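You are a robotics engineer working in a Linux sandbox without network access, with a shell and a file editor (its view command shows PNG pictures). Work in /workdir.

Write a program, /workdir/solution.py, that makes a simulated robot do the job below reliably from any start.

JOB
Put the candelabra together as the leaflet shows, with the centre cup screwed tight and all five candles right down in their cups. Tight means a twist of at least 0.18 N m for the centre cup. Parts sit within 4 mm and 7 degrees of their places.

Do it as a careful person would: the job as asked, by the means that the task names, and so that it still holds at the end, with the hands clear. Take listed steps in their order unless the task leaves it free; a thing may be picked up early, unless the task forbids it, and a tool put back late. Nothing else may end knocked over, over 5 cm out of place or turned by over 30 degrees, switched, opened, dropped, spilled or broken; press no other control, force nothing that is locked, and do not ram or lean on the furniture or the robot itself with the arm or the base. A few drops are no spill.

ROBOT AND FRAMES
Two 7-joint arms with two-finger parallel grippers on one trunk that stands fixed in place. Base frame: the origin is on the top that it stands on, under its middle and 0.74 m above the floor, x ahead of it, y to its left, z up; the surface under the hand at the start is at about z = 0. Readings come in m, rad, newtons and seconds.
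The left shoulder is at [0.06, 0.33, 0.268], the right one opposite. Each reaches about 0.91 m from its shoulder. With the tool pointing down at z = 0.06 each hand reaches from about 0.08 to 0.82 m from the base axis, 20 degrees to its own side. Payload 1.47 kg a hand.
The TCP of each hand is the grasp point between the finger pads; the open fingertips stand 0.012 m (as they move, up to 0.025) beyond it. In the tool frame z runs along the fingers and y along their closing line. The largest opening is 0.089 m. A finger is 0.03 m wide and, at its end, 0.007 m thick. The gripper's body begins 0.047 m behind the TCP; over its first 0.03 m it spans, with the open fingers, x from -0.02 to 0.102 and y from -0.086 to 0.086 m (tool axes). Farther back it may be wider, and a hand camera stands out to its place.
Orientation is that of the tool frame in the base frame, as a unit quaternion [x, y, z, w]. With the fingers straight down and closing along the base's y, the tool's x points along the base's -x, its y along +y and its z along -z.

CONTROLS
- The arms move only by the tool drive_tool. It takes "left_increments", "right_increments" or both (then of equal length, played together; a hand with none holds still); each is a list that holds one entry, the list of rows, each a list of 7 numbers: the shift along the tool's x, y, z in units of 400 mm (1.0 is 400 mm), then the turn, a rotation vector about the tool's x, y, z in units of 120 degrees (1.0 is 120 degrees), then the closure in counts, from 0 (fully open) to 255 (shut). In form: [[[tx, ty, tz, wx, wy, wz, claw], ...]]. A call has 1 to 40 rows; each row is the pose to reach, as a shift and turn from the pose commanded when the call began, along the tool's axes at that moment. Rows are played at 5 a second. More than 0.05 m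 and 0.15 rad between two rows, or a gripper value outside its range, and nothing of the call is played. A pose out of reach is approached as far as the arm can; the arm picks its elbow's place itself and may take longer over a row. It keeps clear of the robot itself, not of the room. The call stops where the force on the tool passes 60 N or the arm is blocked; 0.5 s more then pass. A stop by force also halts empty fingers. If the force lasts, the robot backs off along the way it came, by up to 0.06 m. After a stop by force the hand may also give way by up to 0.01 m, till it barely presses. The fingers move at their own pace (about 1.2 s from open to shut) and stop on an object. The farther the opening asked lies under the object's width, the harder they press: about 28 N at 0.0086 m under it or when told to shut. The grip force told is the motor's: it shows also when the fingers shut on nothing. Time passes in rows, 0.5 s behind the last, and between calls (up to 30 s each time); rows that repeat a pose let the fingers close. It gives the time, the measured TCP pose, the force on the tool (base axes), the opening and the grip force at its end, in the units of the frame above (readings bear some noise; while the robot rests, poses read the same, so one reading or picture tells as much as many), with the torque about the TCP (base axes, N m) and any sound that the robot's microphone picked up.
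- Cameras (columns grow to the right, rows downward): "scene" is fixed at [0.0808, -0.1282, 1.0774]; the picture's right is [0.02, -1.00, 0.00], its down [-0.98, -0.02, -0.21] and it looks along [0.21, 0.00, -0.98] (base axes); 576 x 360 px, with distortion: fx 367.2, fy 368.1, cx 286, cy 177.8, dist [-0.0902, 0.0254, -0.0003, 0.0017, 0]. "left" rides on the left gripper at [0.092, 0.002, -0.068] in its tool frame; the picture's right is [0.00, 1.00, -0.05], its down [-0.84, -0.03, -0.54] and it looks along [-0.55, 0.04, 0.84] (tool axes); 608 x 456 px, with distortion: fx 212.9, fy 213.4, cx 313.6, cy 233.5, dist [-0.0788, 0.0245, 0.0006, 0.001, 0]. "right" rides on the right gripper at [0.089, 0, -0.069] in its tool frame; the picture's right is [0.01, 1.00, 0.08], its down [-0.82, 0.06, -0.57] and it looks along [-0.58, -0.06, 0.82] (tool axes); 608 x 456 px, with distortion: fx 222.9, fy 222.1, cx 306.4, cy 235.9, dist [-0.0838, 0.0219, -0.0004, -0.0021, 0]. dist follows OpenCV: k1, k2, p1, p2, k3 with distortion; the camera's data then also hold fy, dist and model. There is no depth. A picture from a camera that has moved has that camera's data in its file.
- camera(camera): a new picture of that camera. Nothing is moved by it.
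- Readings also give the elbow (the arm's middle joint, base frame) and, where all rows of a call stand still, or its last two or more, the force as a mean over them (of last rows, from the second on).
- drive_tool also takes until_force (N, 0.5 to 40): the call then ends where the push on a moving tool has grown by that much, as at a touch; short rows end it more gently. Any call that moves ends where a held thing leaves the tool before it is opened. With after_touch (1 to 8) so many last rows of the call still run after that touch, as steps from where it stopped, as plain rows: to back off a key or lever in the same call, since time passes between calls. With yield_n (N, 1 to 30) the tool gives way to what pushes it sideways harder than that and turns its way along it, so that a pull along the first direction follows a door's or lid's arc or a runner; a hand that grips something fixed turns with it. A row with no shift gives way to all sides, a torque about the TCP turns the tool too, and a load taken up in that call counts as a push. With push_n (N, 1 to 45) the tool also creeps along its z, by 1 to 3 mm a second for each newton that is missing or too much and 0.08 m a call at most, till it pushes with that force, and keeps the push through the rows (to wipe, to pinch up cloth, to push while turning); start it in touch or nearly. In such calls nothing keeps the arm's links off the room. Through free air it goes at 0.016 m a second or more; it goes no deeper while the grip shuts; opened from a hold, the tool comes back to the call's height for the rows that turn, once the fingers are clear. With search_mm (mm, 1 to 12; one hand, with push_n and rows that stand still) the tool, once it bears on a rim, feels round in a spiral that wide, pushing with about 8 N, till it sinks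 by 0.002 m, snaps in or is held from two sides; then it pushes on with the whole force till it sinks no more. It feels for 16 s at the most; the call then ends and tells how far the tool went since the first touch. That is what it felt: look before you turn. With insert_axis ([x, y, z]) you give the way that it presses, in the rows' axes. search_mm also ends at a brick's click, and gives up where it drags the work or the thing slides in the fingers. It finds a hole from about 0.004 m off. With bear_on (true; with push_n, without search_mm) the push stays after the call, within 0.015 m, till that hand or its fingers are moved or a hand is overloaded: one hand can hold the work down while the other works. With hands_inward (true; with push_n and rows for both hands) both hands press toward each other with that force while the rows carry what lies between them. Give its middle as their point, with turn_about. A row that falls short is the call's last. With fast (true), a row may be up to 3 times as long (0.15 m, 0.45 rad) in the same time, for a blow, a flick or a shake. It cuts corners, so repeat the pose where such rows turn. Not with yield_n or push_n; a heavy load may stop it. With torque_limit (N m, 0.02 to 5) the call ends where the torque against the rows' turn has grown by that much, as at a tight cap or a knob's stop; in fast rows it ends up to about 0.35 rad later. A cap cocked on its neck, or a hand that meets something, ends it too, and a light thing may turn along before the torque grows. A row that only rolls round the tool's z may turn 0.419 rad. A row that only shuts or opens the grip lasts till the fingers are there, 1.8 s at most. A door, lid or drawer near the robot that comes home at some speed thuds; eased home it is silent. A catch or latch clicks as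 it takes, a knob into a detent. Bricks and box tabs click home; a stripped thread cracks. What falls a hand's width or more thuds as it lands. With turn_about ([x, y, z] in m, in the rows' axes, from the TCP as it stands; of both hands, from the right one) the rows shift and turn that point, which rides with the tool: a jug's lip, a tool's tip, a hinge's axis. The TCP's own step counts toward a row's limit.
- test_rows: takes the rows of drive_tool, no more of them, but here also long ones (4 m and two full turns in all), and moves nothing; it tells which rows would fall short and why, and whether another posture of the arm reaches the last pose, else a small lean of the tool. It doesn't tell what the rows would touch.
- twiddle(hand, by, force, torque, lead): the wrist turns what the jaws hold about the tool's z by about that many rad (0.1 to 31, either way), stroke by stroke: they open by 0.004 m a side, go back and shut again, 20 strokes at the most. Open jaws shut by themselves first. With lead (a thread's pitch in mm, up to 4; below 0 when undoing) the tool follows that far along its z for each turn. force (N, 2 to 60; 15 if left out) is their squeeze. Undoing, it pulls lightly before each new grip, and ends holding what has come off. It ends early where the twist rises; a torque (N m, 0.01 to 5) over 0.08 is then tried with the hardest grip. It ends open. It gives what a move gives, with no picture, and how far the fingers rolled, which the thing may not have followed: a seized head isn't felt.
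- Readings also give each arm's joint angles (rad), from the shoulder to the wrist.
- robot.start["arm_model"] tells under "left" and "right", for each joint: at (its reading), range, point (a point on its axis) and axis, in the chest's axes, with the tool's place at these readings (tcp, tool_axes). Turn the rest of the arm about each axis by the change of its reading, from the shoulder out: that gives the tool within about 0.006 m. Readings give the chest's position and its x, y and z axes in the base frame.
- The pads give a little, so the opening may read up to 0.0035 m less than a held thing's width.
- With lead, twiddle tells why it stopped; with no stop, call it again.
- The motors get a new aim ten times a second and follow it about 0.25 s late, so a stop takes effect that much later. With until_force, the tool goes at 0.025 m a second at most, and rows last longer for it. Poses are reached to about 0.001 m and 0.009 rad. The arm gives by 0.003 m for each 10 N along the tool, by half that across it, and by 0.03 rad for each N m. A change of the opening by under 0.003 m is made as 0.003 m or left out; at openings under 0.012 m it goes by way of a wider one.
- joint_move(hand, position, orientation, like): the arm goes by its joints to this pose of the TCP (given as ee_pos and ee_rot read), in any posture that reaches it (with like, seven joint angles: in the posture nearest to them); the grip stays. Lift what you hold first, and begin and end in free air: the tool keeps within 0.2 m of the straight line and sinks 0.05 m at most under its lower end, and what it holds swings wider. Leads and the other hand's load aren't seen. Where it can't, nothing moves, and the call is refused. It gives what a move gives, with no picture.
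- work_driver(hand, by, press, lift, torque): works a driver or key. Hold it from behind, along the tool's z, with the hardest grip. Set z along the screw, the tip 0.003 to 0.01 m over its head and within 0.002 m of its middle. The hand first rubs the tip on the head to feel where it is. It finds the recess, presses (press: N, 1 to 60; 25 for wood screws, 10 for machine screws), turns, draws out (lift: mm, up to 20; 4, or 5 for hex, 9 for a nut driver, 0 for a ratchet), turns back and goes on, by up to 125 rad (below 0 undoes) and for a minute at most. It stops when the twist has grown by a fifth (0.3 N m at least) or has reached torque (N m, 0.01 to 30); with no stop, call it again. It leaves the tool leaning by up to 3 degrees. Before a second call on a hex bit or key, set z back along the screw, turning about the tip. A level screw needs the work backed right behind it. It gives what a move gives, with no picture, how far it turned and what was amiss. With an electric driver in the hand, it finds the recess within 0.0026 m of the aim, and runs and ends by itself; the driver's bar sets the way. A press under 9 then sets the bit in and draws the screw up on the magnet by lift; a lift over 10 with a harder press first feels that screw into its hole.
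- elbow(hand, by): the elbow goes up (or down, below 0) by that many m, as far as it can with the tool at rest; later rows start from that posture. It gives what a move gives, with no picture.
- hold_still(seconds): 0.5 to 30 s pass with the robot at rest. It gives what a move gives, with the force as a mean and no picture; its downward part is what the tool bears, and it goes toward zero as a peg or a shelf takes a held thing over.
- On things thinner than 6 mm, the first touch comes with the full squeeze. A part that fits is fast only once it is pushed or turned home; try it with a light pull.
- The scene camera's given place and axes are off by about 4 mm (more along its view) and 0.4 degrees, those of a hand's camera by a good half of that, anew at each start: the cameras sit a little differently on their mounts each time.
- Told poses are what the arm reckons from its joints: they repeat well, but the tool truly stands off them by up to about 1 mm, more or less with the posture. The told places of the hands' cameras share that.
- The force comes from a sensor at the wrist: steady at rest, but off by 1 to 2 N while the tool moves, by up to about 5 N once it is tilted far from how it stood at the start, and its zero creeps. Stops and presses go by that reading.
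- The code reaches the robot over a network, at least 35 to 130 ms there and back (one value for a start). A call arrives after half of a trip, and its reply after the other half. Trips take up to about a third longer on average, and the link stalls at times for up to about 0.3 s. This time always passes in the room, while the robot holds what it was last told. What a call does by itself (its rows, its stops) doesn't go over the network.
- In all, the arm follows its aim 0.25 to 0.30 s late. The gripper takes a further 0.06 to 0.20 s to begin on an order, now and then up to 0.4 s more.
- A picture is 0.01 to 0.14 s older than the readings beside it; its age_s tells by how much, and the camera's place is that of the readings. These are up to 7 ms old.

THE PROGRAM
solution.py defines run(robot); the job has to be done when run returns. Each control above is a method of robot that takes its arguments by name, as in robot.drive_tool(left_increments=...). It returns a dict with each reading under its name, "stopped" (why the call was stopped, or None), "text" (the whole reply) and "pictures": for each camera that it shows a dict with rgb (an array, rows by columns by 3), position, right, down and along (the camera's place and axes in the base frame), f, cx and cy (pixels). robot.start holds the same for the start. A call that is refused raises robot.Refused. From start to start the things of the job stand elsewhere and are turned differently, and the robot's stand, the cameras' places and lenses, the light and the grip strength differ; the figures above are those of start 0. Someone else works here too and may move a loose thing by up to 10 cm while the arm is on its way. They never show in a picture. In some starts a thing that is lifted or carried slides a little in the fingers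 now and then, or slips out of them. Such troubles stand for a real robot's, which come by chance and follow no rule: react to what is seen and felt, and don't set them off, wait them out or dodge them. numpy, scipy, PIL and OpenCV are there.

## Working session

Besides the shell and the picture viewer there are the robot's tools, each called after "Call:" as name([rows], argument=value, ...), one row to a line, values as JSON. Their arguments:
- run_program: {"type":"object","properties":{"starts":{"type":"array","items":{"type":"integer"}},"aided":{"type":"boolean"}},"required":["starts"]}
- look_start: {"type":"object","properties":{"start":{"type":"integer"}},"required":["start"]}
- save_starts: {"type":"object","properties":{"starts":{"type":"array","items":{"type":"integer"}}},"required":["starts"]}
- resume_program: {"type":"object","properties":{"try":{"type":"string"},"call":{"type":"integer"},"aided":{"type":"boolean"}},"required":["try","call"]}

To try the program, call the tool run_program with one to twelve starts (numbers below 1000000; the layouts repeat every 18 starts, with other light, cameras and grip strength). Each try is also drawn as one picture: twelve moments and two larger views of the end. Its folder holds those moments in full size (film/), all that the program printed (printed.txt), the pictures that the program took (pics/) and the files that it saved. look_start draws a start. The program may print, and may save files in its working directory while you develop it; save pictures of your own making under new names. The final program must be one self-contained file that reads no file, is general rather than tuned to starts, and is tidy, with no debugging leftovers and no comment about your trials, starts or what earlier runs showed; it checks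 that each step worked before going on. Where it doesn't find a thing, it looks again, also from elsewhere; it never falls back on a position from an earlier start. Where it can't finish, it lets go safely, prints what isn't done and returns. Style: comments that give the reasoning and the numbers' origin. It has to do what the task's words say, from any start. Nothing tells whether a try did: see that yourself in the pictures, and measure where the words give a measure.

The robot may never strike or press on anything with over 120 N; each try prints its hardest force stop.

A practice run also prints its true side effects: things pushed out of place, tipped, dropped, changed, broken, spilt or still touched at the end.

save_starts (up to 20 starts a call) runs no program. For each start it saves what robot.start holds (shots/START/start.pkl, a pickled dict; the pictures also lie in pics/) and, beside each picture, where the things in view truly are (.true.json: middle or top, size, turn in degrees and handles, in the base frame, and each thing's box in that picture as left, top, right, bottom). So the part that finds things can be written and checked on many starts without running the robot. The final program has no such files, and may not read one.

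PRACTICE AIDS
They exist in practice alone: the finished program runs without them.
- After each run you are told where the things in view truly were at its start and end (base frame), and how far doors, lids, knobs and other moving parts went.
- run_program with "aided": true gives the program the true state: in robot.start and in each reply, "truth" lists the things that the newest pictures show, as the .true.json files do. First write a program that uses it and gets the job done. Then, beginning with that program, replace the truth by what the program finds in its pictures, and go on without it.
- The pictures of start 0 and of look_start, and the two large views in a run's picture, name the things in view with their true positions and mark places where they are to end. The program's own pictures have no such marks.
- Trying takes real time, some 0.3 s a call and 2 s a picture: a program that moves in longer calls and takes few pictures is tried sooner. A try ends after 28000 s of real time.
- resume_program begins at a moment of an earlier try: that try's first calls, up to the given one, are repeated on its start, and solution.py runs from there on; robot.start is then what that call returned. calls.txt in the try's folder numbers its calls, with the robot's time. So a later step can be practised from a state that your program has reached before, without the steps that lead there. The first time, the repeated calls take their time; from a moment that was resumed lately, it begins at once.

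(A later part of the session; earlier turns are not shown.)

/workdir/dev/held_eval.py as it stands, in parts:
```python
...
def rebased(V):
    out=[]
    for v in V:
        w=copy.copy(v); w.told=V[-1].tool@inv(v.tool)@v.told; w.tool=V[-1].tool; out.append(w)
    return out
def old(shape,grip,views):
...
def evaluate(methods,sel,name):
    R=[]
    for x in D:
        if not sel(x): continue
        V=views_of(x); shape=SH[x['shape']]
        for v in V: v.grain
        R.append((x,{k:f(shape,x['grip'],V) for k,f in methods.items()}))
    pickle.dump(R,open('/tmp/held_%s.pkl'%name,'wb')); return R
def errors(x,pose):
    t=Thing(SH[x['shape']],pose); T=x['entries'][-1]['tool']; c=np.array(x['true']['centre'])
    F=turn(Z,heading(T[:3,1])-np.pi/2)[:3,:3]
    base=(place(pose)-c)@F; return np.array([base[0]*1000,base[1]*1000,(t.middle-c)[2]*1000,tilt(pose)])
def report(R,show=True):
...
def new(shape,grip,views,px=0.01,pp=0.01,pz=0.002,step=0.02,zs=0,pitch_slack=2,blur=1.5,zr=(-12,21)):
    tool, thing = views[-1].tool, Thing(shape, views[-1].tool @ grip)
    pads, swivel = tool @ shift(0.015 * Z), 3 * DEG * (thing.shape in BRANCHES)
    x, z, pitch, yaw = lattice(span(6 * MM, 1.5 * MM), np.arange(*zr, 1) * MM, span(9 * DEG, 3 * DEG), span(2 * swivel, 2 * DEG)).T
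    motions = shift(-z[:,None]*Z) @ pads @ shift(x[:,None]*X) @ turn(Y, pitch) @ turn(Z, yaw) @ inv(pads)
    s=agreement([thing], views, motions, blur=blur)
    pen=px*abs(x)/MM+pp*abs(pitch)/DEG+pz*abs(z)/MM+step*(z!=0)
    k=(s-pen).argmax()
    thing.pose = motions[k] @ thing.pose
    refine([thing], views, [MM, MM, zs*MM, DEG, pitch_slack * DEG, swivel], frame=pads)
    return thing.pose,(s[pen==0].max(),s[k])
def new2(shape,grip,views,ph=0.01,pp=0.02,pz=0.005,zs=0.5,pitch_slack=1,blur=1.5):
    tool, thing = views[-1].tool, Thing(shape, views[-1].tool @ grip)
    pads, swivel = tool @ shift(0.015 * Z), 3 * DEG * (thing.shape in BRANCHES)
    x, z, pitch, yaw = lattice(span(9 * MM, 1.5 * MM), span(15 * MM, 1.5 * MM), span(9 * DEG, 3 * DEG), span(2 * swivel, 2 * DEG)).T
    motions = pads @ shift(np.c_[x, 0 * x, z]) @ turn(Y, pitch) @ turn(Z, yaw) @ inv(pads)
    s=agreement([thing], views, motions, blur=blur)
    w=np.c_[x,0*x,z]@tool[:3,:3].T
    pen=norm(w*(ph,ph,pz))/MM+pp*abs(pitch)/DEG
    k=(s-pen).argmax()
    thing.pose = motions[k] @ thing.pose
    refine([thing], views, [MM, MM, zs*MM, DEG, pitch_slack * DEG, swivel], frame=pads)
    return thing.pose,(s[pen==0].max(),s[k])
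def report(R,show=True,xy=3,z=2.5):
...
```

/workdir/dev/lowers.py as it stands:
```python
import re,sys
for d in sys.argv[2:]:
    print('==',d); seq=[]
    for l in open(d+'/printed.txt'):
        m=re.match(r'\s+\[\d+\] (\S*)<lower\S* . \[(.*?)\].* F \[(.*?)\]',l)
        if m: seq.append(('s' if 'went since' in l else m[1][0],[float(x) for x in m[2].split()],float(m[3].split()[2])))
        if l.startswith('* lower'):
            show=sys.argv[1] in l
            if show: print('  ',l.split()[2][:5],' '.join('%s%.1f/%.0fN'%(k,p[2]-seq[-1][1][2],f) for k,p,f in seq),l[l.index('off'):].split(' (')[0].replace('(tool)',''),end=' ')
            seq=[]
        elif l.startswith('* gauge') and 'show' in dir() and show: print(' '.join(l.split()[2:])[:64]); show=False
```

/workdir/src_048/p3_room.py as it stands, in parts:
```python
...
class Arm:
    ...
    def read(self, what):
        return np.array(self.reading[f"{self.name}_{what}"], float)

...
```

```bash
cd /workdir && python3 dev/lowers.py lower runs/0{24,27,28,33,43,44,51}_* | awk '/^==/{h=$2} /^   /{ if ($0 ~ / s[0-9-]/) print h, $0}' | cut -c6-170
```

```text
024_start14    long f51.5/-2N p51.8/3N s0.0/-0N off [-0.7  1.2 -0.8] long branch rise -0.7 agree 0.50 err [-0.7 -0.3 0.5] yaw -0.5 ti
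024_start14    bead f35.2/1N p35.2/4N s0.0/1N off [-1.6 -0.2 -0.4] bead rise -1.0 agree 0.70 err [-1.5 -0.1 0.5] tilt 0.0/0 (0.2s)
024_start16    long f50.8/-2N p51.0/3N s0.0/-1N off [-0.3  0.9 -1.5] long branch rise -0.3 agree 0.50 err [0.8 0.1 1.1] yaw -0.3 tilt
024_start16    short f14.8/-1N p14.2/4N s1.0/-1N p0.8/4N s0.7/0N p0.7/7N s0.4/-0N p0.4/9N s1.8/-2N p0.0/11N off [-2.8  0.2 -3. ]    short f28.1/-2N p19.8/-0N p14.1/5
024_start17    bead f36.4/0N p36.3/3N s0.0/0N off [-2.1  0.3 -0.2] bead rise -1.0 agree 0.75 err [-1.1 0.5 0.3] tilt 0.0/0 (0.2s)
024_start21    long f51.0/1N p51.0/5N s0.0/1N off [ 1.7  2.4 -1.2] long branch rise 0.2 agree 0.60 err [0.7 0.3 0.8] yaw 0.7 tilt 0
024_start21    short f13.6/0N p13.3/4N s0.0/1N off [-0.9  1.2 -0.7] short branch rise -0.0 agree 0.51 err [0.5 0.1 0.8] yaw 0.2 tilt
024_start22    short f13.8/-0N p13.8/4N s0.0/0N off [-0.3 -0.1  0.1] short branch rise 0.5 agree 0.61 err [-0.1 0.5 1.2] yaw 0.5 tilt
024_start26    long f53.3/-2N p53.3/3N s0.0/-1N off [-0.6  0.5 -0.4] long branch rise -0.0 agree 0.62 err [-0.8 0. 0.7] yaw -0.5 tilt
024_start26    short f13.0/-2N p13.1/3N s0.0/-2N off [-0.6 -0.3 -0.8] short branch rise -0.5 agree 0.58 err [-0.3 0.3 0.7] yaw 0.4 til
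024_start3    short f13.4/0N p13.3/4N s0.0/0N off [-1.2  0.3 -0.7] short branch rise 0.3 agree 0.52 err [ 0.4 -0.1 0.4] yaw 0.3 til
024_start32    short f14.4/-2N p14.3/3N s0.0/-1N off [ 5.7 -0.7 -1.4] short branch rise 0.6 agree 0.67 err [-0.8 -0.3 0.3] yaw -0.2 ti
024_start33    long f51.2/-2N p50.9/5N s0.0/1N off [-2.5  0.2  0.1] long branch rise -0.3 agree 0.54 err [ 0.1 -0.1 1. ] yaw -0.7 ti
024_start33    short f13.3/0N p13.3/3N s0.0/0N off [-1.1 -0.  -1.3] short branch rise -0.9 agree 0.60 err [ 0.1 -0.2 1. ] yaw -0.6 t
027_start12    centr f6.3/-0N p6.1/6N s0.0/-0N off [-1.5 -0.2  0.8] centre cup rise 0.3 agree 0.69 err [ 1. -0.9 1.4] tilt 0.0/0 (0.
027_start14    long f51.9/-2N p52.2/3N s0.0/-1N off [-1.   1.  -0.7] long branch rise -0.7 agree 0.50 err [-0.9 -0.1 0.8] yaw 0.1 til
027_start18    drip f22.9/0N p22.6/5N s0.0/0N off [-2.1  0.6 -0. ] drip pan rise 0.6 agree 0.77 err [ 0.1 -0.1 -0.2] tilt 0.0/0 (0.
027_start21    short f13.2/0N p13.2/3N s0.0/1N off [-0.6  0.3 -1.2] short branch rise 0.0 agree 0.51 err [0.7 1. 0.9] yaw -0.2 tilt 
027_start3    long f55.8/-2N p27.9/-1N p4.6/6N p4.5/7N s0.0/5N off [-0.9  0.5  0.2] long branch rise 0.6 agree 0.56 err [ 0.6 -1.1 0.4] yaw 0.9 tilt
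027_start3    bead f34.7/-2N p35.6/4N s0.0/0N off [-1.7 -0.1  0.4] bead rise 1.0 agree 0.59 err [-0.1 0.4 0.4] tilt 0.0/0 (0.2s)
027_start3    short f14.2/0N p13.9/4N s0.0/1N off [-0.7  0.3 -0.8] short branch rise 0.2 agree 0.47 err [-1. -0.6 0.4] yaw 0.8 tilt
027_start3    drip f21.9/-0N p21.8/6N s3.3/0N p1.6/7N p0.0/8N p0.0/10N s-0.1/8N p-0.2/13N s0.0/8N off [-3.7  3.2 -3. ]    drip f0.0/1N off [-0.4  0.1  0.3] drip pan 
027_start32    bead f35.3/-0N p35.3/4N s0.0/-1N off [ 0.   0.3 -0.6] bead rise -0.2 agree 0.78 err [-0.4 -1. 0.3] tilt 0.0/180 (0.2s)
027_start32    drip f24.0/0N p23.8/4N s0.0/1N off [-0.8 -0.8  0.5] drip pan rise -0.5 agree 0.74 err [-1.1 1. 0.1] tilt 0.0/0 (0.3s
027_start34    long f51.4/-2N p51.0/3N s0.0/-1N off [-1.9 -0.2 -1.1] long branch rise -0.3 agree 0.63 err [-0.2 0.2 1. ] yaw -0.1 til
027_start35    bead f35.8/1N p36.2/4N s0.0/1N off [-1.9  1.  -0.4] bead rise -0.3 agree 0.72 err [ 0.4 -0.9 0.3] tilt 0.0/0 (0.2s)
027_start39    candl f19.8/1N p20.0/8N s12.4/1N p0.2/6N p-0.2/10N p0.0/1N off [-1.  -4.2  2.6] candle rise -3.5 agree 0.42 err [-0.2 1.4 0.4] tilt 0.4/2 (0.3s)
027_start6    long f51.4/-3N p51.1/1N s0.0/-2N off [-1.1  0.4 -0.2] long branch rise 0.1 agree 0.59 err [0.7 0.3 1.3] yaw -0.3 tilt 
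027_start6    short f14.1/-2N p13.3/3N s0.0/-2N off [-1.4  0.3 -0.5] short branch rise -0.1 agree 0.65 err [ 0.6 -0. 1.3] yaw -0.6 ti
027_start7    long f51.1/-2N p51.2/3N s0.0/3N off [-2.1 -0.5 -0.7] long branch rise -0.2 agree 0.58 err [ 0.5 -0.1 0.6] yaw -0.0 ti
027_start7    short f13.9/-0N p13.8/3N s5.7/0N p0.0/6N off [-0.8 -0.3 -0.1] short branch rise -0.1 agree 0.63 err [0.8 1.1 0.6] yaw -0.1 til
028_start100    bead f38.7/-1N p29.6/5N p29.4/5N s0.0/1N off [-0.3 -0.1  2.9] bead rise 0.1 agree 0.82 err [ 0.1 -0.2 1.4] tilt 0.0/0 (0.2s)
028_start101    short f13.8/-0N p13.8/4N s0.0/-2N off [-1.1 -0.8 -0.5] short branch rise -0.4 agree 0.49 err [-0.4 -0.5 0.4] yaw -0.2 t
028_start105    long f52.6/-2N p51.1/4N p51.1/6N s0.0/4N off [-3.8 -0.3 -0.5] long branch rise -0.5 agree 0.60 err [-0.2 0.5 0.8] yaw -0.2 til
028_start105    short f13.3/-2N p13.2/2N s0.0/-2N off [-0.7 -0.1 -1.7] short branch rise -0.3 agree 0.55 err [0.5 0.3 0.8] yaw -0.1 til
028_start109    long f50.1/-3N p50.3/2N s4.2/-3N p0.0/3N off [-1.8 -0.9 -1.1] long branch rise -0.6 agree 0.50 err [-0. 0.9 0.1] yaw -0.2 tilt
028_start109    short f13.5/-2N p13.5/3N s0.0/-2N off [-0.7  0.  -0.5] short branch rise 0.1 agree 0.58 err [0.5 1.2 0.1] yaw -0.4 tilt
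028_start110    centr f6.2/0N p6.0/4N s0.0/0N off [-1.4 -0.7  0.1] centre cup rise 0.8 agree 0.61 err [-0.3 -0.2 0.7] tilt 0.0/0 (0
028_start116    short f13.5/-1N p13.4/4N s0.0/0N off [-0.2  0.5 -2.1] short branch rise 0.6 agree 0.48 err [-0.9 0.2 0.3] yaw 0.3 tilt
033_start100    bead f20.9/-1N p15.0/3N p13.4/6N p11.9/7N p7.8/9N p0.0/9N off [  0.1   1.6 -14.1]    bead f22.2/-0N p21.7/4N s9.5/1N p9.3/8N s0.0/4N off [ 1.3 -0.4 -
033_start204    long f49.7/-3N p49.7/1N s0.0/-3N off [-2.4  1.6 -1.8] long branch rise 0.2 agree 0.63 err [ 1.3 -0.7 2.5] yaw -0.4 til
033_start204    short f15.4/-2N p15.4/2N s0.0/-2N off [-2.9 -0.   0.9] short branch rise 0.0 agree 0.65 err [ 0.9 -1. 2.5] yaw 0.6 tilt
033_start204    centr f6.4/-1N p6.4/4N s0.0/0N off [ 0.9  0.2 -1.7] centre cup rise 0.7 agree 0.70 err [0.2 0. 2.5] tilt 0.0/0 (0.4s
033_start205    long f51.4/0N p51.4/4N s0.0/1N off [-1.5 -0.2 -0.6] long branch rise -0.5 agree 0.60 err [ 0.3 0.1 -0.1] yaw 0.5 til
033_start205    short f15.8/0N p14.3/4N p13.9/7N s0.0/1N off [ 0.5 -1.7 -0.6] short branch rise -0.1 agree 0.64 err [-0.9 2.5 -0.1] yaw -0.5 t
033_start206    centr f7.4/0N p7.4/4N s0.0/1N off [-1.5 -0.5  1. ] centre cup rise -0.3 agree 0.60 err [-0. -0.5 1.2] tilt 0.0/0 (0
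033_start206    drip f23.5/1N p22.5/4N s0.0/1N off [-1.7 -0.1  0.5] drip pan rise -0.3 agree 0.78 err [-0.2 0.1 0. ] tilt 0.0/0 (0.4
033_start207    long f51.9/-1N p52.0/3N s0.0/-1N off [-1.   0.6 -0. ] long branch rise -0.9 agree 0.49 err [-0.9 0.5 0.3] yaw 0.4 tilt
033_start207    short f15.2/-2N p14.4/5N s0.0/-1N off [-2.6 -0.5  0.1] short branch rise 0.5 agree 0.54 err [-0.4 -0.6 0.3] yaw -0.6 ti
033_start212    centr f7.6/1N p7.6/4N s0.0/1N off [ 0.5 -0.5 -0.9] centre cup rise 0.8 agree 0.56 err [-0.5 -0.7 0.6] tilt 0.0/0 (0
033_start214    bead f35.3/-0N p34.3/4N s0.0/0N off [-1.9 -0.6  0. ] bead rise 0.0 agree 0.75 err [-0.1 -1.1 1. ] tilt 0.0/0 (0.3s)
033_start215    drip f22.2/0N p21.0/6N s0.0/1N off [-2.   0.4 -0.6] drip pan rise 0.7 agree 0.77 err [-0.1 0.1 0.2] tilt 0.0/0 (0.5s
033_start217    short f13.0/-2N p13.4/3N s0.0/-2N off [-0.4  0.4 -0.8] short branch rise 0.2 agree 0.54 err [ 1. -0.5 -0.1] yaw -0.1 ti
043_start301    short f13.7/0N p13.6/4N s0.0/1N off [-1.2 -0.4  0.1] short branch rise -0.4 agree 0.63 err [ 0.1 -1.3 1.1] yaw -0.5 t
043_start301    centr f7.5/1N p7.5/5N s0.0/1N off [ 1.1  0.1 -1.4] centre cup rise 1.1 agree 0.66 err [0.2 0.9 1.1] tilt 0.0/0 (0.3
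043_start304    long f51.1/-1N p51.0/4N s0.0/0N off [-2.8 -0.5  0.2] long branch rise -0.5 agree 0.63 err [-0.6 -0.5 0.6] yaw 0.1 til
043_start306    long f51.0/-2N p51.2/3N s0.0/-2N off [-0.6 -0.4 -0.2] long branch rise 0.1 agree 0.64 err [-1.5 0.2 -0.4] yaw -0.0 til
043_start309    short f14.2/1N p14.1/4N s0.0/1N off [-1.6 -0.2 -0.1] short branch rise 0.0 agree 0.55 err [0.1 0.9 0.5] yaw -0.7 tilt
043_start310    long f43.7/-2N p13.7/-2N p4.0/4N p4.0/6N s1.8/8N p1.8/9N s0.0/11N off [-4.3 -3.9 -1.2] long branch rise -0.5 agree 0.60 err [-0.5 1.1 1.2] yaw 0.2 ti
044_start400    long f51.6/-3N p51.7/2N s0.0/-2N off [-1.4  0.2 -0.2] long branch rise -0.2 agree 0.58 err [0.9 0.4 1. ] yaw 0.4 tilt 
044_start400    short f13.1/-3N p13.2/2N s0.0/-2N off [-2.2 -0.4 -0.7] short branch rise -0.4 agree 0.69 err [ 0.3 -0.1 1. ] yaw -0.0 t
044_start401    short f13.4/-2N p13.4/2N s0.0/-2N off [-1.1 -0.2 -0.3] short branch rise -0.3 agree 0.55 err [0.4 0.4 0.7] yaw 0.3 tilt
044_start402    long f50.8/-2N p50.8/3N s0.0/-2N off [-0.2 -1.2 -0.3] long branch rise -0.2 agree 0.59 err [-0.2 -0. 1.1] yaw 0.2 tilt
044_start402    short f14.6/0N p14.4/3N s0.0/0N off [-1.2 -0.   0.1] short branch rise -0.2 agree 0.55 err [ 0.5 -0.1 1.1] yaw -0.0 t
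044_start402    centr f6.8/-0N p6.7/4N s0.0/1N off [ 1.3  0.2 -0.9] centre cup rise 0.8 agree 0.62 err [ 0.3 -0.2 1.1] tilt 0.0/0 (0
044_start402    drip f22.6/0N p21.6/4N s0.0/1N off [-0.9  0.1  0.1] drip pan rise 0.3 agree 0.84 err [ 0.6 0.5 -0.1] tilt 0.0/0 (0.4
044_start402    drip f21.9/1N p20.9/3N s0.0/1N off [-1.4  0.3 -0.5] drip pan rise 0.0 agree 0.87 err [-0.7 1. -0.1] tilt 0.0/0 (0.4s
044_start403    short f14.5/-2N p13.6/3N s0.0/-2N off [-0.4 -1.2  1.6] short branch rise -0.8 agree 0.67 err [1.2 0.1 1.5] yaw -0.0 til
044_start403    centr f7.8/1N p7.8/4N s0.0/1N off [ 1.3 -0.3 -0.5] centre cup rise -0.2 agree 0.66 err [0.1 0.3 1.5] tilt 0.0/0 (0.
044_start405    bead f35.9/-0N p35.6/-0N s0.0/7N off [-1.1 -5.5  0.5] bead rise 0.2 agree 0.70 err [-0.3 -0.6 0.5] tilt 0.0/0 (0.2s)
044_start406    bead f35.0/0N p34.7/6N s0.0/1N off [-2.2 -0.5 -0.1] bead rise -0.5 agree 0.88 err [ 0.1 -0.1 1.3] tilt 0.0/0 (0.3s)
044_start407    short f14.3/-1N p13.5/5N s0.0/-1N off [-1.8  0.  -0.1] short branch rise -0.8 agree 0.48 err [ 0.5 -0.7 0.6] yaw 0.5 ti
044_start410    long f52.0/-1N p51.7/3N s52.9/-0N p51.7/4N s51.4/4N p51.3/7N s0.0/-1N off [-1.  -1.1 -1.5] long branch rise -0.9 agree 0.58 err [1.4 0.5 0.1] yaw 1.1
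044_start410    drip f24.3/0N p24.1/4N s0.0/1N off [-2.5  0.1  2.1] drip pan rise -0.7 agree 0.64 err [-2.8 2. -0.1] tilt 0.0/0 (0.4
051_start1011    short f26.8/-2N p15.7/3N p15.7/4N s0.0/-1N off [-1.4 -0.4  1.5] short branch rise -0.7 agree 0.57 err [ 0.1 -0.4 0.4] yaw 0.7 ti
051_start1011    centr f6.6/0N p6.3/5N s0.0/0N off [1.  0.2 0.6] centre cup rise -1.0 agree 0.59 err [-0. -0.3 0.4] tilt 0.0/0 (0
051_start1018    bead f35.7/0N p35.2/3N s0.0/0N off [0.8 0.3 0.6] bead rise -1.1 agree 0.81 err [-1.2 0.1 1.2] tilt 0.0/0 (0.3s)
051_start1020    short f4.6/-2N p4.6/3N s4.5/-1N p4.5/6N s2.4/5N p2.4/7N s0.0/4N off [-0.5 -3.7 -0.4] short branch rise -0.8 agree 0.54 err [-0.4 0.7 0.5] yaw -0.7 t
051_start1021    drip f24.2/0N p24.1/4N s0.0/0N off [-1.9 -0.5  0.5] drip pan rise 0.2 agree 0.76 err [-0.8 0.1 0.1] tilt 0.0/0 (0.4s
051_start1023    short f13.5/-2N p13.2/2N s0.0/-2N off [-1.3  0.3 -0.5] short branch rise -1.1 agree 0.48 err [-0.8 -0.3 0.3] yaw -0.3 t
```

```bash
cd /workdir && sed -i 's/lattice(span(9 \* MM, 1.5 \* MM), span(15 \* MM, 1.5 \* MM), span(9 \* DEG, 3 \* DEG)/lattice(span(6 * MM, 1.5 * MM), np.arange(-9, 22, 1.5) * MM, span(9 * DEG, 3 * DEG)/' dev/held_eval.py && cat > /tmp/h2.py <<'E'
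exec(open('dev/held_eval.py').read())
def f(**k): return lambda s,g,V:new2(s,g,rebased(V),**k)
if sys.argv[1]=='c':
  for n in (2,1):
    R=evaluate(dict(b=f(ph=0.02,pz=0.01),e=f(ph=0.02,pz=0.007),g=f(ph=0.025,pz=0.005)),lambda x:len(x['ks'])==n and x['shape']=='candle','a%d'%n)
    report(R,xy=3 if n==2 else 20,z=2.5 if n==2 else 4)
    for x,o in R:
        if n==2 and x['off'][2]>0.0035: print(x['run'],x['off']*1000,[(errors(x,o[k][0]).round(1),np.round(o[k][1],2)) for k in o])
else:
  R=evaluate(dict(none=lambda s,g,V:(V[-1].tool@g,(0,0)),one=lambda s,g,V:old(s,g,V[-1:]),e=f(ph=0.02,pz=0.007)),lambda x:len(x['ks'])==2 and x['shape']!='candle','o')
  report(R,xy=2.5)
E
export OMP_NUM_THREADS=1 OPENBLAS_NUM_THREADS=1; python3 /tmp/h2.py c > /tmp/o2 2>&1 & python3 /tmp/h2.py o > /tmp/o4 2>&1; wait; cat /tmp/o2 /tmp/o4
```

```text
candle        b        n 422 med [1.31 0.04 0.71 0.49] sd [0.72 0.58 1.16 0.29] bad 2
         023_start6 [94, 95] [ 1.  -0.1  3.2  0.9] true off [0.7 0.3 4.4] [0.61 0.68]
         027_start39 [127, 128] [-2.  -0.6 19.1  1.5] true off [-0.5 -0.1 19.1] [0.46 0.46]
candle        e        n 422 med [1.32 0.04 0.71 0.48] sd [0.73 0.57 1.17 0.28] bad 2
         027_start39 [127, 128] [-2.  -0.6 19.1  1.5] true off [-0.5 -0.1 19.1] [0.46 0.46]
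         044_start400 [75, 76] [ 2.2 -0.9 -2.3  0.9] true off [1.7 0.4 1.1] [0.52 0.57]
candle        g        n 422 med [1.28 0.04 0.77 0.51] sd [0.72 0.57 1.16 0.33] bad 2
         027_start39 [127, 128] [-2.  -0.6 19.1  1.5] true off [-0.5 -0.1 19.1] [0.46 0.46]
         044_start400 [75, 76] [ 2.2 -0.9 -2.3  0.9] true off [1.7 0.4 1.1] [0.52 0.57]
runs/023_start6 [0.74 0.28 4.44] [(array([ 1. , -0.1,  3.2,  0.9]), array([0.61, 0.68])), (array([ 1.5, -0.1,  2. ,  0.4]), array([0.61, 0.71])), (array([ 1. , -0.1,  3.2,  0.9]), array([0.61, 0.68]))]
runs/024_start32 [1.03 0.25 6.74] [(array([0.8, 0.2, 0.9, 0.1]), array([0.46, 0.62])), (array([0.8, 0.2, 0.9, 0.1]), array([0.46, 0.62])), (array([0.8, 0.2, 0.9, 0.1]), array([0.46, 0.62]))]
runs/024_start32 [ 0.17 -1.16  5.74] [(array([0.4, 0.8, 1.4, 0.8]), array([0.54, 0.65])), (array([0.4, 0.8, 1.4, 0.8]), array([0.54, 0.65])), (array([0.4, 0.8, 1.4, 0.8]), array([0.54, 0.65]))]
runs/027_start3 [ 1.36 -0.47  5.47] [(array([1.9, 1. , 0.2, 0.2]), array([0.54, 0.67])), (array([1.8, 1. , 0.3, 0.3]), array([0.54, 0.66])), (array([1.8, 1. , 0.3, 0.3]), array([0.54, 0.66]))]
runs/027_start39 [-0.5  -0.07 19.14] [(array([-2. , -0.6, 19.1,  1.5]), array([0.46, 0.46])), (array([-2. , -0.6, 19.1,  1.5]), array([0.46, 0.46])), (array([-2. , -0.6, 19.1,  1.5]), array([0.46, 0.46]))]
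runs/028_start112 [1.96 0.57 4.75] [(array([ 2.3, -0.9, -0.4,  0.4]), array([0.48, 0.65])), (array([ 2.3, -0.9, -0.4,  0.4]), array([0.48, 0.65])), (array([ 2.3, -0.9, -0.4,  0.4]), array([0.48, 0.65]))]
candle        b        n 185 med [ 1.5  -0.07  0.91  0.52] sd [1.69 0.55 1.16 0.51] bad 2
         044_start406 [136] [ 1.3  0.2 -3.7  1. ] true off [ 3.6  0.6 -1.8] [0.65 0.65]
         051_start1018 [122] [13.6 -0.8 -6.8  1.2] true off [  9.9   0.5 -13.6] [0.52 0.65]
candle        e        n 185 med [ 1.49 -0.07  0.91  0.53] sd [1.68 0.55 1.27 0.5 ] bad 6
         027_start39 [110] [ 9.5  1.2 -3.5  3.6] true off [  9.2   0.1 -15.1] [0.35 0.6 ]
         028_start110 [101] [ 0.6  0.1 -3.2  0.5] true off [ 0.3 -0.3  1.9] [0.56 0.64]
         033_start205 [88] [-0.9  0.7 -4.4  0.5] true off [-0.7 -0.5 -0.1] [0.57 0.64]
         044_start406 [136] [ 1.3  0.2 -3.7  1. ] true off [ 3.6  0.6 -1.8] [0.65 0.65]
         044_start406 [154] [ 0.4 -0.8 -3.2  0.7] true off [0.6 0.5 1.7] [0.57 0.64]
         051_start1018 [122] [13.6 -0.8 -6.8  1.2] true off [  9.9   0.5 -13.6] [0.52 0.65]
candle        g        n 185 med [ 1.49 -0.07  0.9   0.56] sd [1.79 0.55 1.45 0.8 ] bad 8
         027_start39 [110] [ 9.5  1.2 -3.5  3.6] true off [  9.2   0.1 -15.1] [0.35 0.6 ]
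         028_start104 [73] [ 4.3 -0.6  0.8  7. ] true off [-3.5 -0.3  6.1] [0.41 0.7 ]
         028_start110 [101] [ 0.6  0.1 -3.2  0.5] true off [ 0.3 -0.3  1.9] [0.56 0.64]
         033_start205 [88] [-0.9  0.7 -4.4  0.5] true off [-0.7 -0.5 -0.1] [0.57 0.64]
         044_start406 [136] [ 1.3  0.2 -3.7  1. ] true off [ 3.6  0.6 -1.8] [0.65 0.65]
         044_start406 [154] [ 0.4 -0.8 -3.2  0.7] true off [0.6 0.5 1.7] [0.57 0.64]
         051_start1018 [90] [-0.1  0.8 -6.6  0.6] true off [ 0.1 -1.2  0.7] [0.56 0.61]
         051_start1018 [122] [14.9 -0.7 -7.8  1. ] true off [  9.9   0.5 -13.6] [0.52 0.64]
long branch   none     n 94 med [ 0.15 -0.    0.74  0.18] sd [0.69 0.52 1.08 0.12] bad 5
long branch   one      n 94 med [0.57 0.02 0.74 0.38] sd [0.53 0.54 0.53 0.23] bad 0
long branch   e        n 94 med [ 0.57 -0.01  0.76  0.41] sd [0.53 0.53 0.83 0.22] bad 1
         027_start6 [73, 74] [-0.1 -0.1  6.   0.3] true off [-0.3  0.1  5.8] [0.38 0.38]
short branch  none     n 90 med [ 0.3  -0.11  0.64  0.2 ] sd [0.59 0.57 0.97 0.1 ] bad 4
short branch  one      n 90 med [ 0.67 -0.06  0.8   0.46] sd [0.65 0.53 0.64 0.33] bad 0
short branch  e        n 90 med [ 0.61 -0.08  0.96  0.42] sd [0.64 0.58 0.62 0.34] bad 1
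         033_start205 [51, 52] [-0.5  2.5  0.4  2.2] true off [-0.6 -1.  -0.2] [0.26 0.26]
bead          none     n 83 med [ 0.25 -0.    0.64  0.2 ] sd [0.63 0.44 0.61 0.11] bad 0
bead          one      n 83 med [0.84 0.07 0.64 0.4 ] sd [0.82 0.43 0.62 0.25] bad 1
         024_start17 [57, 58] [ 3.7 -0.7 -0.   1.1] true off [ 2.3  0.7 -0.1] [0.82 0.81]
bead          e        n 83 med [0.77 0.08 0.68 0.35] sd [0.6  0.46 0.62 0.18] bad 0
drip pan      none     n 342 med [ 0.43 -0.01  0.19  0.21] sd [0.63 0.47 0.52 0.1 ] bad 0
drip pan      one      n 342 med [1.16 0.05 0.22 0.4 ] sd [0.73 0.48 0.53 0.31] bad 3
         033_start205 [63, 64] [ 0.8  2.7 -0.7  0.3] true off [ 0.2 -0.7 -0.8] [0.73 0.69]
         044_start403 [80, 81] [-2.4 -0.9  1.9  0.8] true off [-1.6  0.3  1.9] [0.76 0.8 ]
         044_start410 [54, 55] [3.5 1.5 0.1 0.7] true off [ 1.6 -1.2 -1.2] [0.58 0.59]
drip pan      e        n 342 med [0.72 0.05 0.6  0.36] sd [0.56 0.5  0.63 0.18] bad 1
         033_start205 [63, 64] [ 1.2  2.9 -1.   0.3] true off [ 0.2 -0.7 -0.8] [0.38 0.38]
centre cup    none     n 90 med [ 0.16 -0.12  0.74  0.19] sd [0.59 0.49 0.79 0.11] bad 2
centre cup    one      n 90 med [-0.52 -0.08  0.85  1.29] sd [0.96 0.52 0.76 0.58] bad 1
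         033_start204 [112, 113] [-1.3  0.2  3.7  1.5] true off [ 0.8 -0.1  2.2] [0.62 0.69]
centre cup    e        n 90 med [-0.71 -0.03  1.25  1.28] sd [0.71 0.63 0.64 0.43] bad 0
```

```bash
cd /workdir && sed -i 's/    k=(s-pen).argmax()\n    thing.pose = motions\[k\] @ thing.pose//' dev/held_eval.py && python3 - <<'E'
s=open('dev/held_eval.py').read()
i=s.index('def new2'); s=s[:i]+s[i:].replace('k=(s-pen).argmax()','k=(s*np.exp(-pen)).argmax()')
open('dev/held_eval.py','w').write(s)
E
cat > /tmp/h2.py <<'E'
exec(open('dev/held_eval.py').read())
def f(**k): return lambda s,g,V:new2(s,g,rebased(V),**k)
M=dict(b=f(ph=0.03,pz=0.015,pp=0.03),e=f(ph=0.03,pz=0.01,pp=0.03))
if sys.argv[1]=='c':
  for n in (2,1):
    R=evaluate(M,lambda x:len(x['ks'])==n and (x['shape']=='candle' or n==1),'a%d'%n)
    report(R,xy=3 if n==2 else 20,z=2.5 if n==2 else 4)
else:
  R=evaluate(M,lambda x:len(x['ks'])==2 and x['shape']!='candle','o')
  report(R,xy=2.5)
E
export OMP_NUM_THREADS=1 OPENBLAS_NUM_THREADS=1; python3 /tmp/h2.py c > /tmp/o2 2>&1 & python3 /tmp/h2.py o > /tmp/o4 2>&1; wait; cat /tmp/o2 /tmp/o4
```

```text
Still running in the background as job /tmp/bash_jobs.1000/0c5ed283ba2c (pid 16900).
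```

```bash
cd /workdir && sed -n 640,1100p runs/051_start1020/printed.txt | grep -E '^\*|TROUBLE|nudge' | sed -e 's/ M \[[^]]*\]//' -e 's/ e \[[^]]*\]//' -e 's/  */ /g' | cut -c1-170 | head -90
```

```text
* candidates candle [0.34, 0.39, 0.37, 0.23, 0.23, 0.22, 0.06, 0.17] (4.0s)
* identify candle 0.42 err [ 6.3 -39.1 -34.4] tilt 84.2/0 (16.3s)
* identify candle 0.42 err [197. 415.1 0.5] tilt 90.0/90 (19.7s)
* identify candle 0.00 err [-177.6 74.8 -29. ] tilt 72.8/0 (0.8s)
* candidates candle [-0.01, -0.04, -0.04, -0.02, -0.03, -0.05, -0.04] (4.3s)
* candidates candle [0.04, 0.0, -0.03, -0.03, -0.02, -0.02, -0.04, -0.05] (4.9s)
* candidates candle [0.34, 0.33, 0.32, 0.31, 0.29, 0.3, 0.25, 0.24] (6.7s)
* identify candle 0.68 err [ 289.1 500. -142. ] tilt 72.8/3 (11.4s)
* find candle err [ 289.1 500. -142. ] tilt 72.8/3 (19.0s)
* ==== advance candle after call 678 [snap 24]
 TROUBLE neither hand gets at the candle [snap 25]
* ==== recover candle after call 678 [snap 26]
* track foot 0.61 err [-0.7 -0.3 1. ] yaw 6.2 tilt 0.0/0 (0.5s)
* candidates candle [] (4.4s)
* candidates candle [0.35, 0.31, 0.29, 0.24, 0.23, 0.22, 0.18, 0.02] (5.5s)
* identify candle 0.62 err [281.5 504.9 -97.8] tilt 82.4/3 (15.7s)
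* find candle err [281.5 504.9 -97.8] tilt 82.4/3 (22.3s)
* ==== advance candle after call 745 [snap 27]
 [746] open_to<nudge<relocate l [759.1 608.5 107.9] yaw -149.8 lean 19.9 F [ 0.1 0. -2.5] op 0.0 q [-0.4 0.9 -0. 1.2 -0.1 0.7 0.2] t 1706.1 
 [747] travel<nudge<relocate l [777.8 594.4 133.2] yaw 60.1 lean 30.0 F [ 0.1 0.3 -2.9] op 0.0 q [-0.3 0.9 0. 1.1 -0.5 0.8 -2.1] t 1709.6 
 [748] feel<nudge<relocate l [792.6 620.7 81.5] yaw 60.1 lean 30.0 F [ 0. 0.1 -2.9] op 0.0 q [-0.3 1.1 0. 0.9 -0.5 0.8 -2.1] t 1713.4 
 [749] feel<nudge<relocate l [792.6 672.9 81.7] yaw 60.2 lean 30.1 F [-0.1 0. -3.1] op 0.0 q [-0.4 1.2 0. 0.7 -0.5 0.9 -2.2] t 1716.8 
 [750] move<nudge<relocate l [792.4 668.5 81.3] yaw 60.1 lean 30.0 F [ 0. 0.3 -3.1] op 0.0 q [-0.4 1.2 0. 0.7 -0.5 0.8 -2.2] t 1717.8 
 [751] feel<nudge<relocate l [777.9 643.1 133.6] yaw 60.1 lean 30.0 F [ 0. 0.3 -3.1] op 0.0 q [-0.4 1. 0. 1. -0.5 0.8 -2.2] t 1721.5 
* nudge candle from [0.79 0.68 0.07] to [0.79 0.72 0.07] (2.0s)
* candidates candle [] (4.3s)
* candidates candle [0.36, 0.33, 0.3, 0.24, 0.24, 0.24, 0.24, 0.23] (5.8s)
* identify candle 0.44 err [ 300.5 491.7 -104.2] tilt 88.6/3 (15.3s)
* identify candle 0.41 err [ 212.9 563.4 -136.9] tilt 123.6/3 (14.6s)
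* candidates candle [0.36, 0.35, 0.29, 0.34, 0.25, 0.23, 0.28, 0.2] (5.9s)
* identify candle 0.57 err [249.6 531. -98.3] tilt 77.6/3 (16.5s)
* find candle err [249.6 531. -98.3] tilt 77.6/3 (23.4s)
* ==== advance candle after call 873 [snap 28]
 [874] open_to<nudge<relocate l [736.4 625.7 108.7] yaw -120.0 lean 20.0 F [-0.3 0.6 -2.3] op 0.0 q [-0.4 0.9 0. 1.2 -0.3 0.8 0.9] t 1971.6 
 [875] travel<nudge<relocate l [713.1 657.1 119.9] yaw 150.3 lean 25.7 F [-0.1 0.5 -2.5] op 0.0 q [-0.4 0.8 0. 1.3 -0.4 0.7 -0.6] t 1974.2 
 [876] travel<nudge<relocate l [687.1 677.6 129.1] yaw 60.0 lean 30.2 F [-0.1 0.6 -2.8] op 0.0 q [-0.5 0.7 0. 1.5 -0.6 0.6 -2.1] t 1976.7 
 [877] feel<nudge<relocate l [701.3 704. 77.1] yaw 60.3 lean 30.2 F [-0.3 0.7 -2.8] op 0.0 q [-0.5 0.9 -0. 1.4 -0.6 0.5 -2.1] t 1980.3 
 [878] feel<nudge<relocate l [753.8 703.1 77.2] yaw 60.3 lean 30.1 F [-0.3 0.7 -3. ] op 0.0 q [-0.5 1.1 0. 1. -0.5 0.7 -2.2] t 1983.8 
 [879] move<nudge<relocate l [749.1 703.8 77.2] yaw 60.3 lean 30.1 F [-0.2 0.5 -3.1] op 0.0 q [-0.5 1. 0. 1.1 -0.5 0.7 -2.2] t 1984.8 
 [880] feel<nudge<relocate l [734.9 677.7 128.9] yaw 60.3 lean 30.2 F [-0.2 0.7 -3. ] op 0.0 q [-0.4 0.8 0. 1.2 -0.5 0.7 -2.2] t 1988.6 
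* nudge candle from [0.76 0.71 0.07] to [0.8 0.71 0.07] (2.2s)
* candidates candle [] (4.2s)
* candidates candle [0.35, 0.33, 0.3, 0.26, 0.23, 0.23, 0.21, 0.06] (5.5s)
* identify candle 0.56 err [ 287.3 501.3 -102.3] tilt 77.8/3 (14.8s)
* find candle err [ 287.3 501.3 -102.3] tilt 77.8/3 (21.4s)
```

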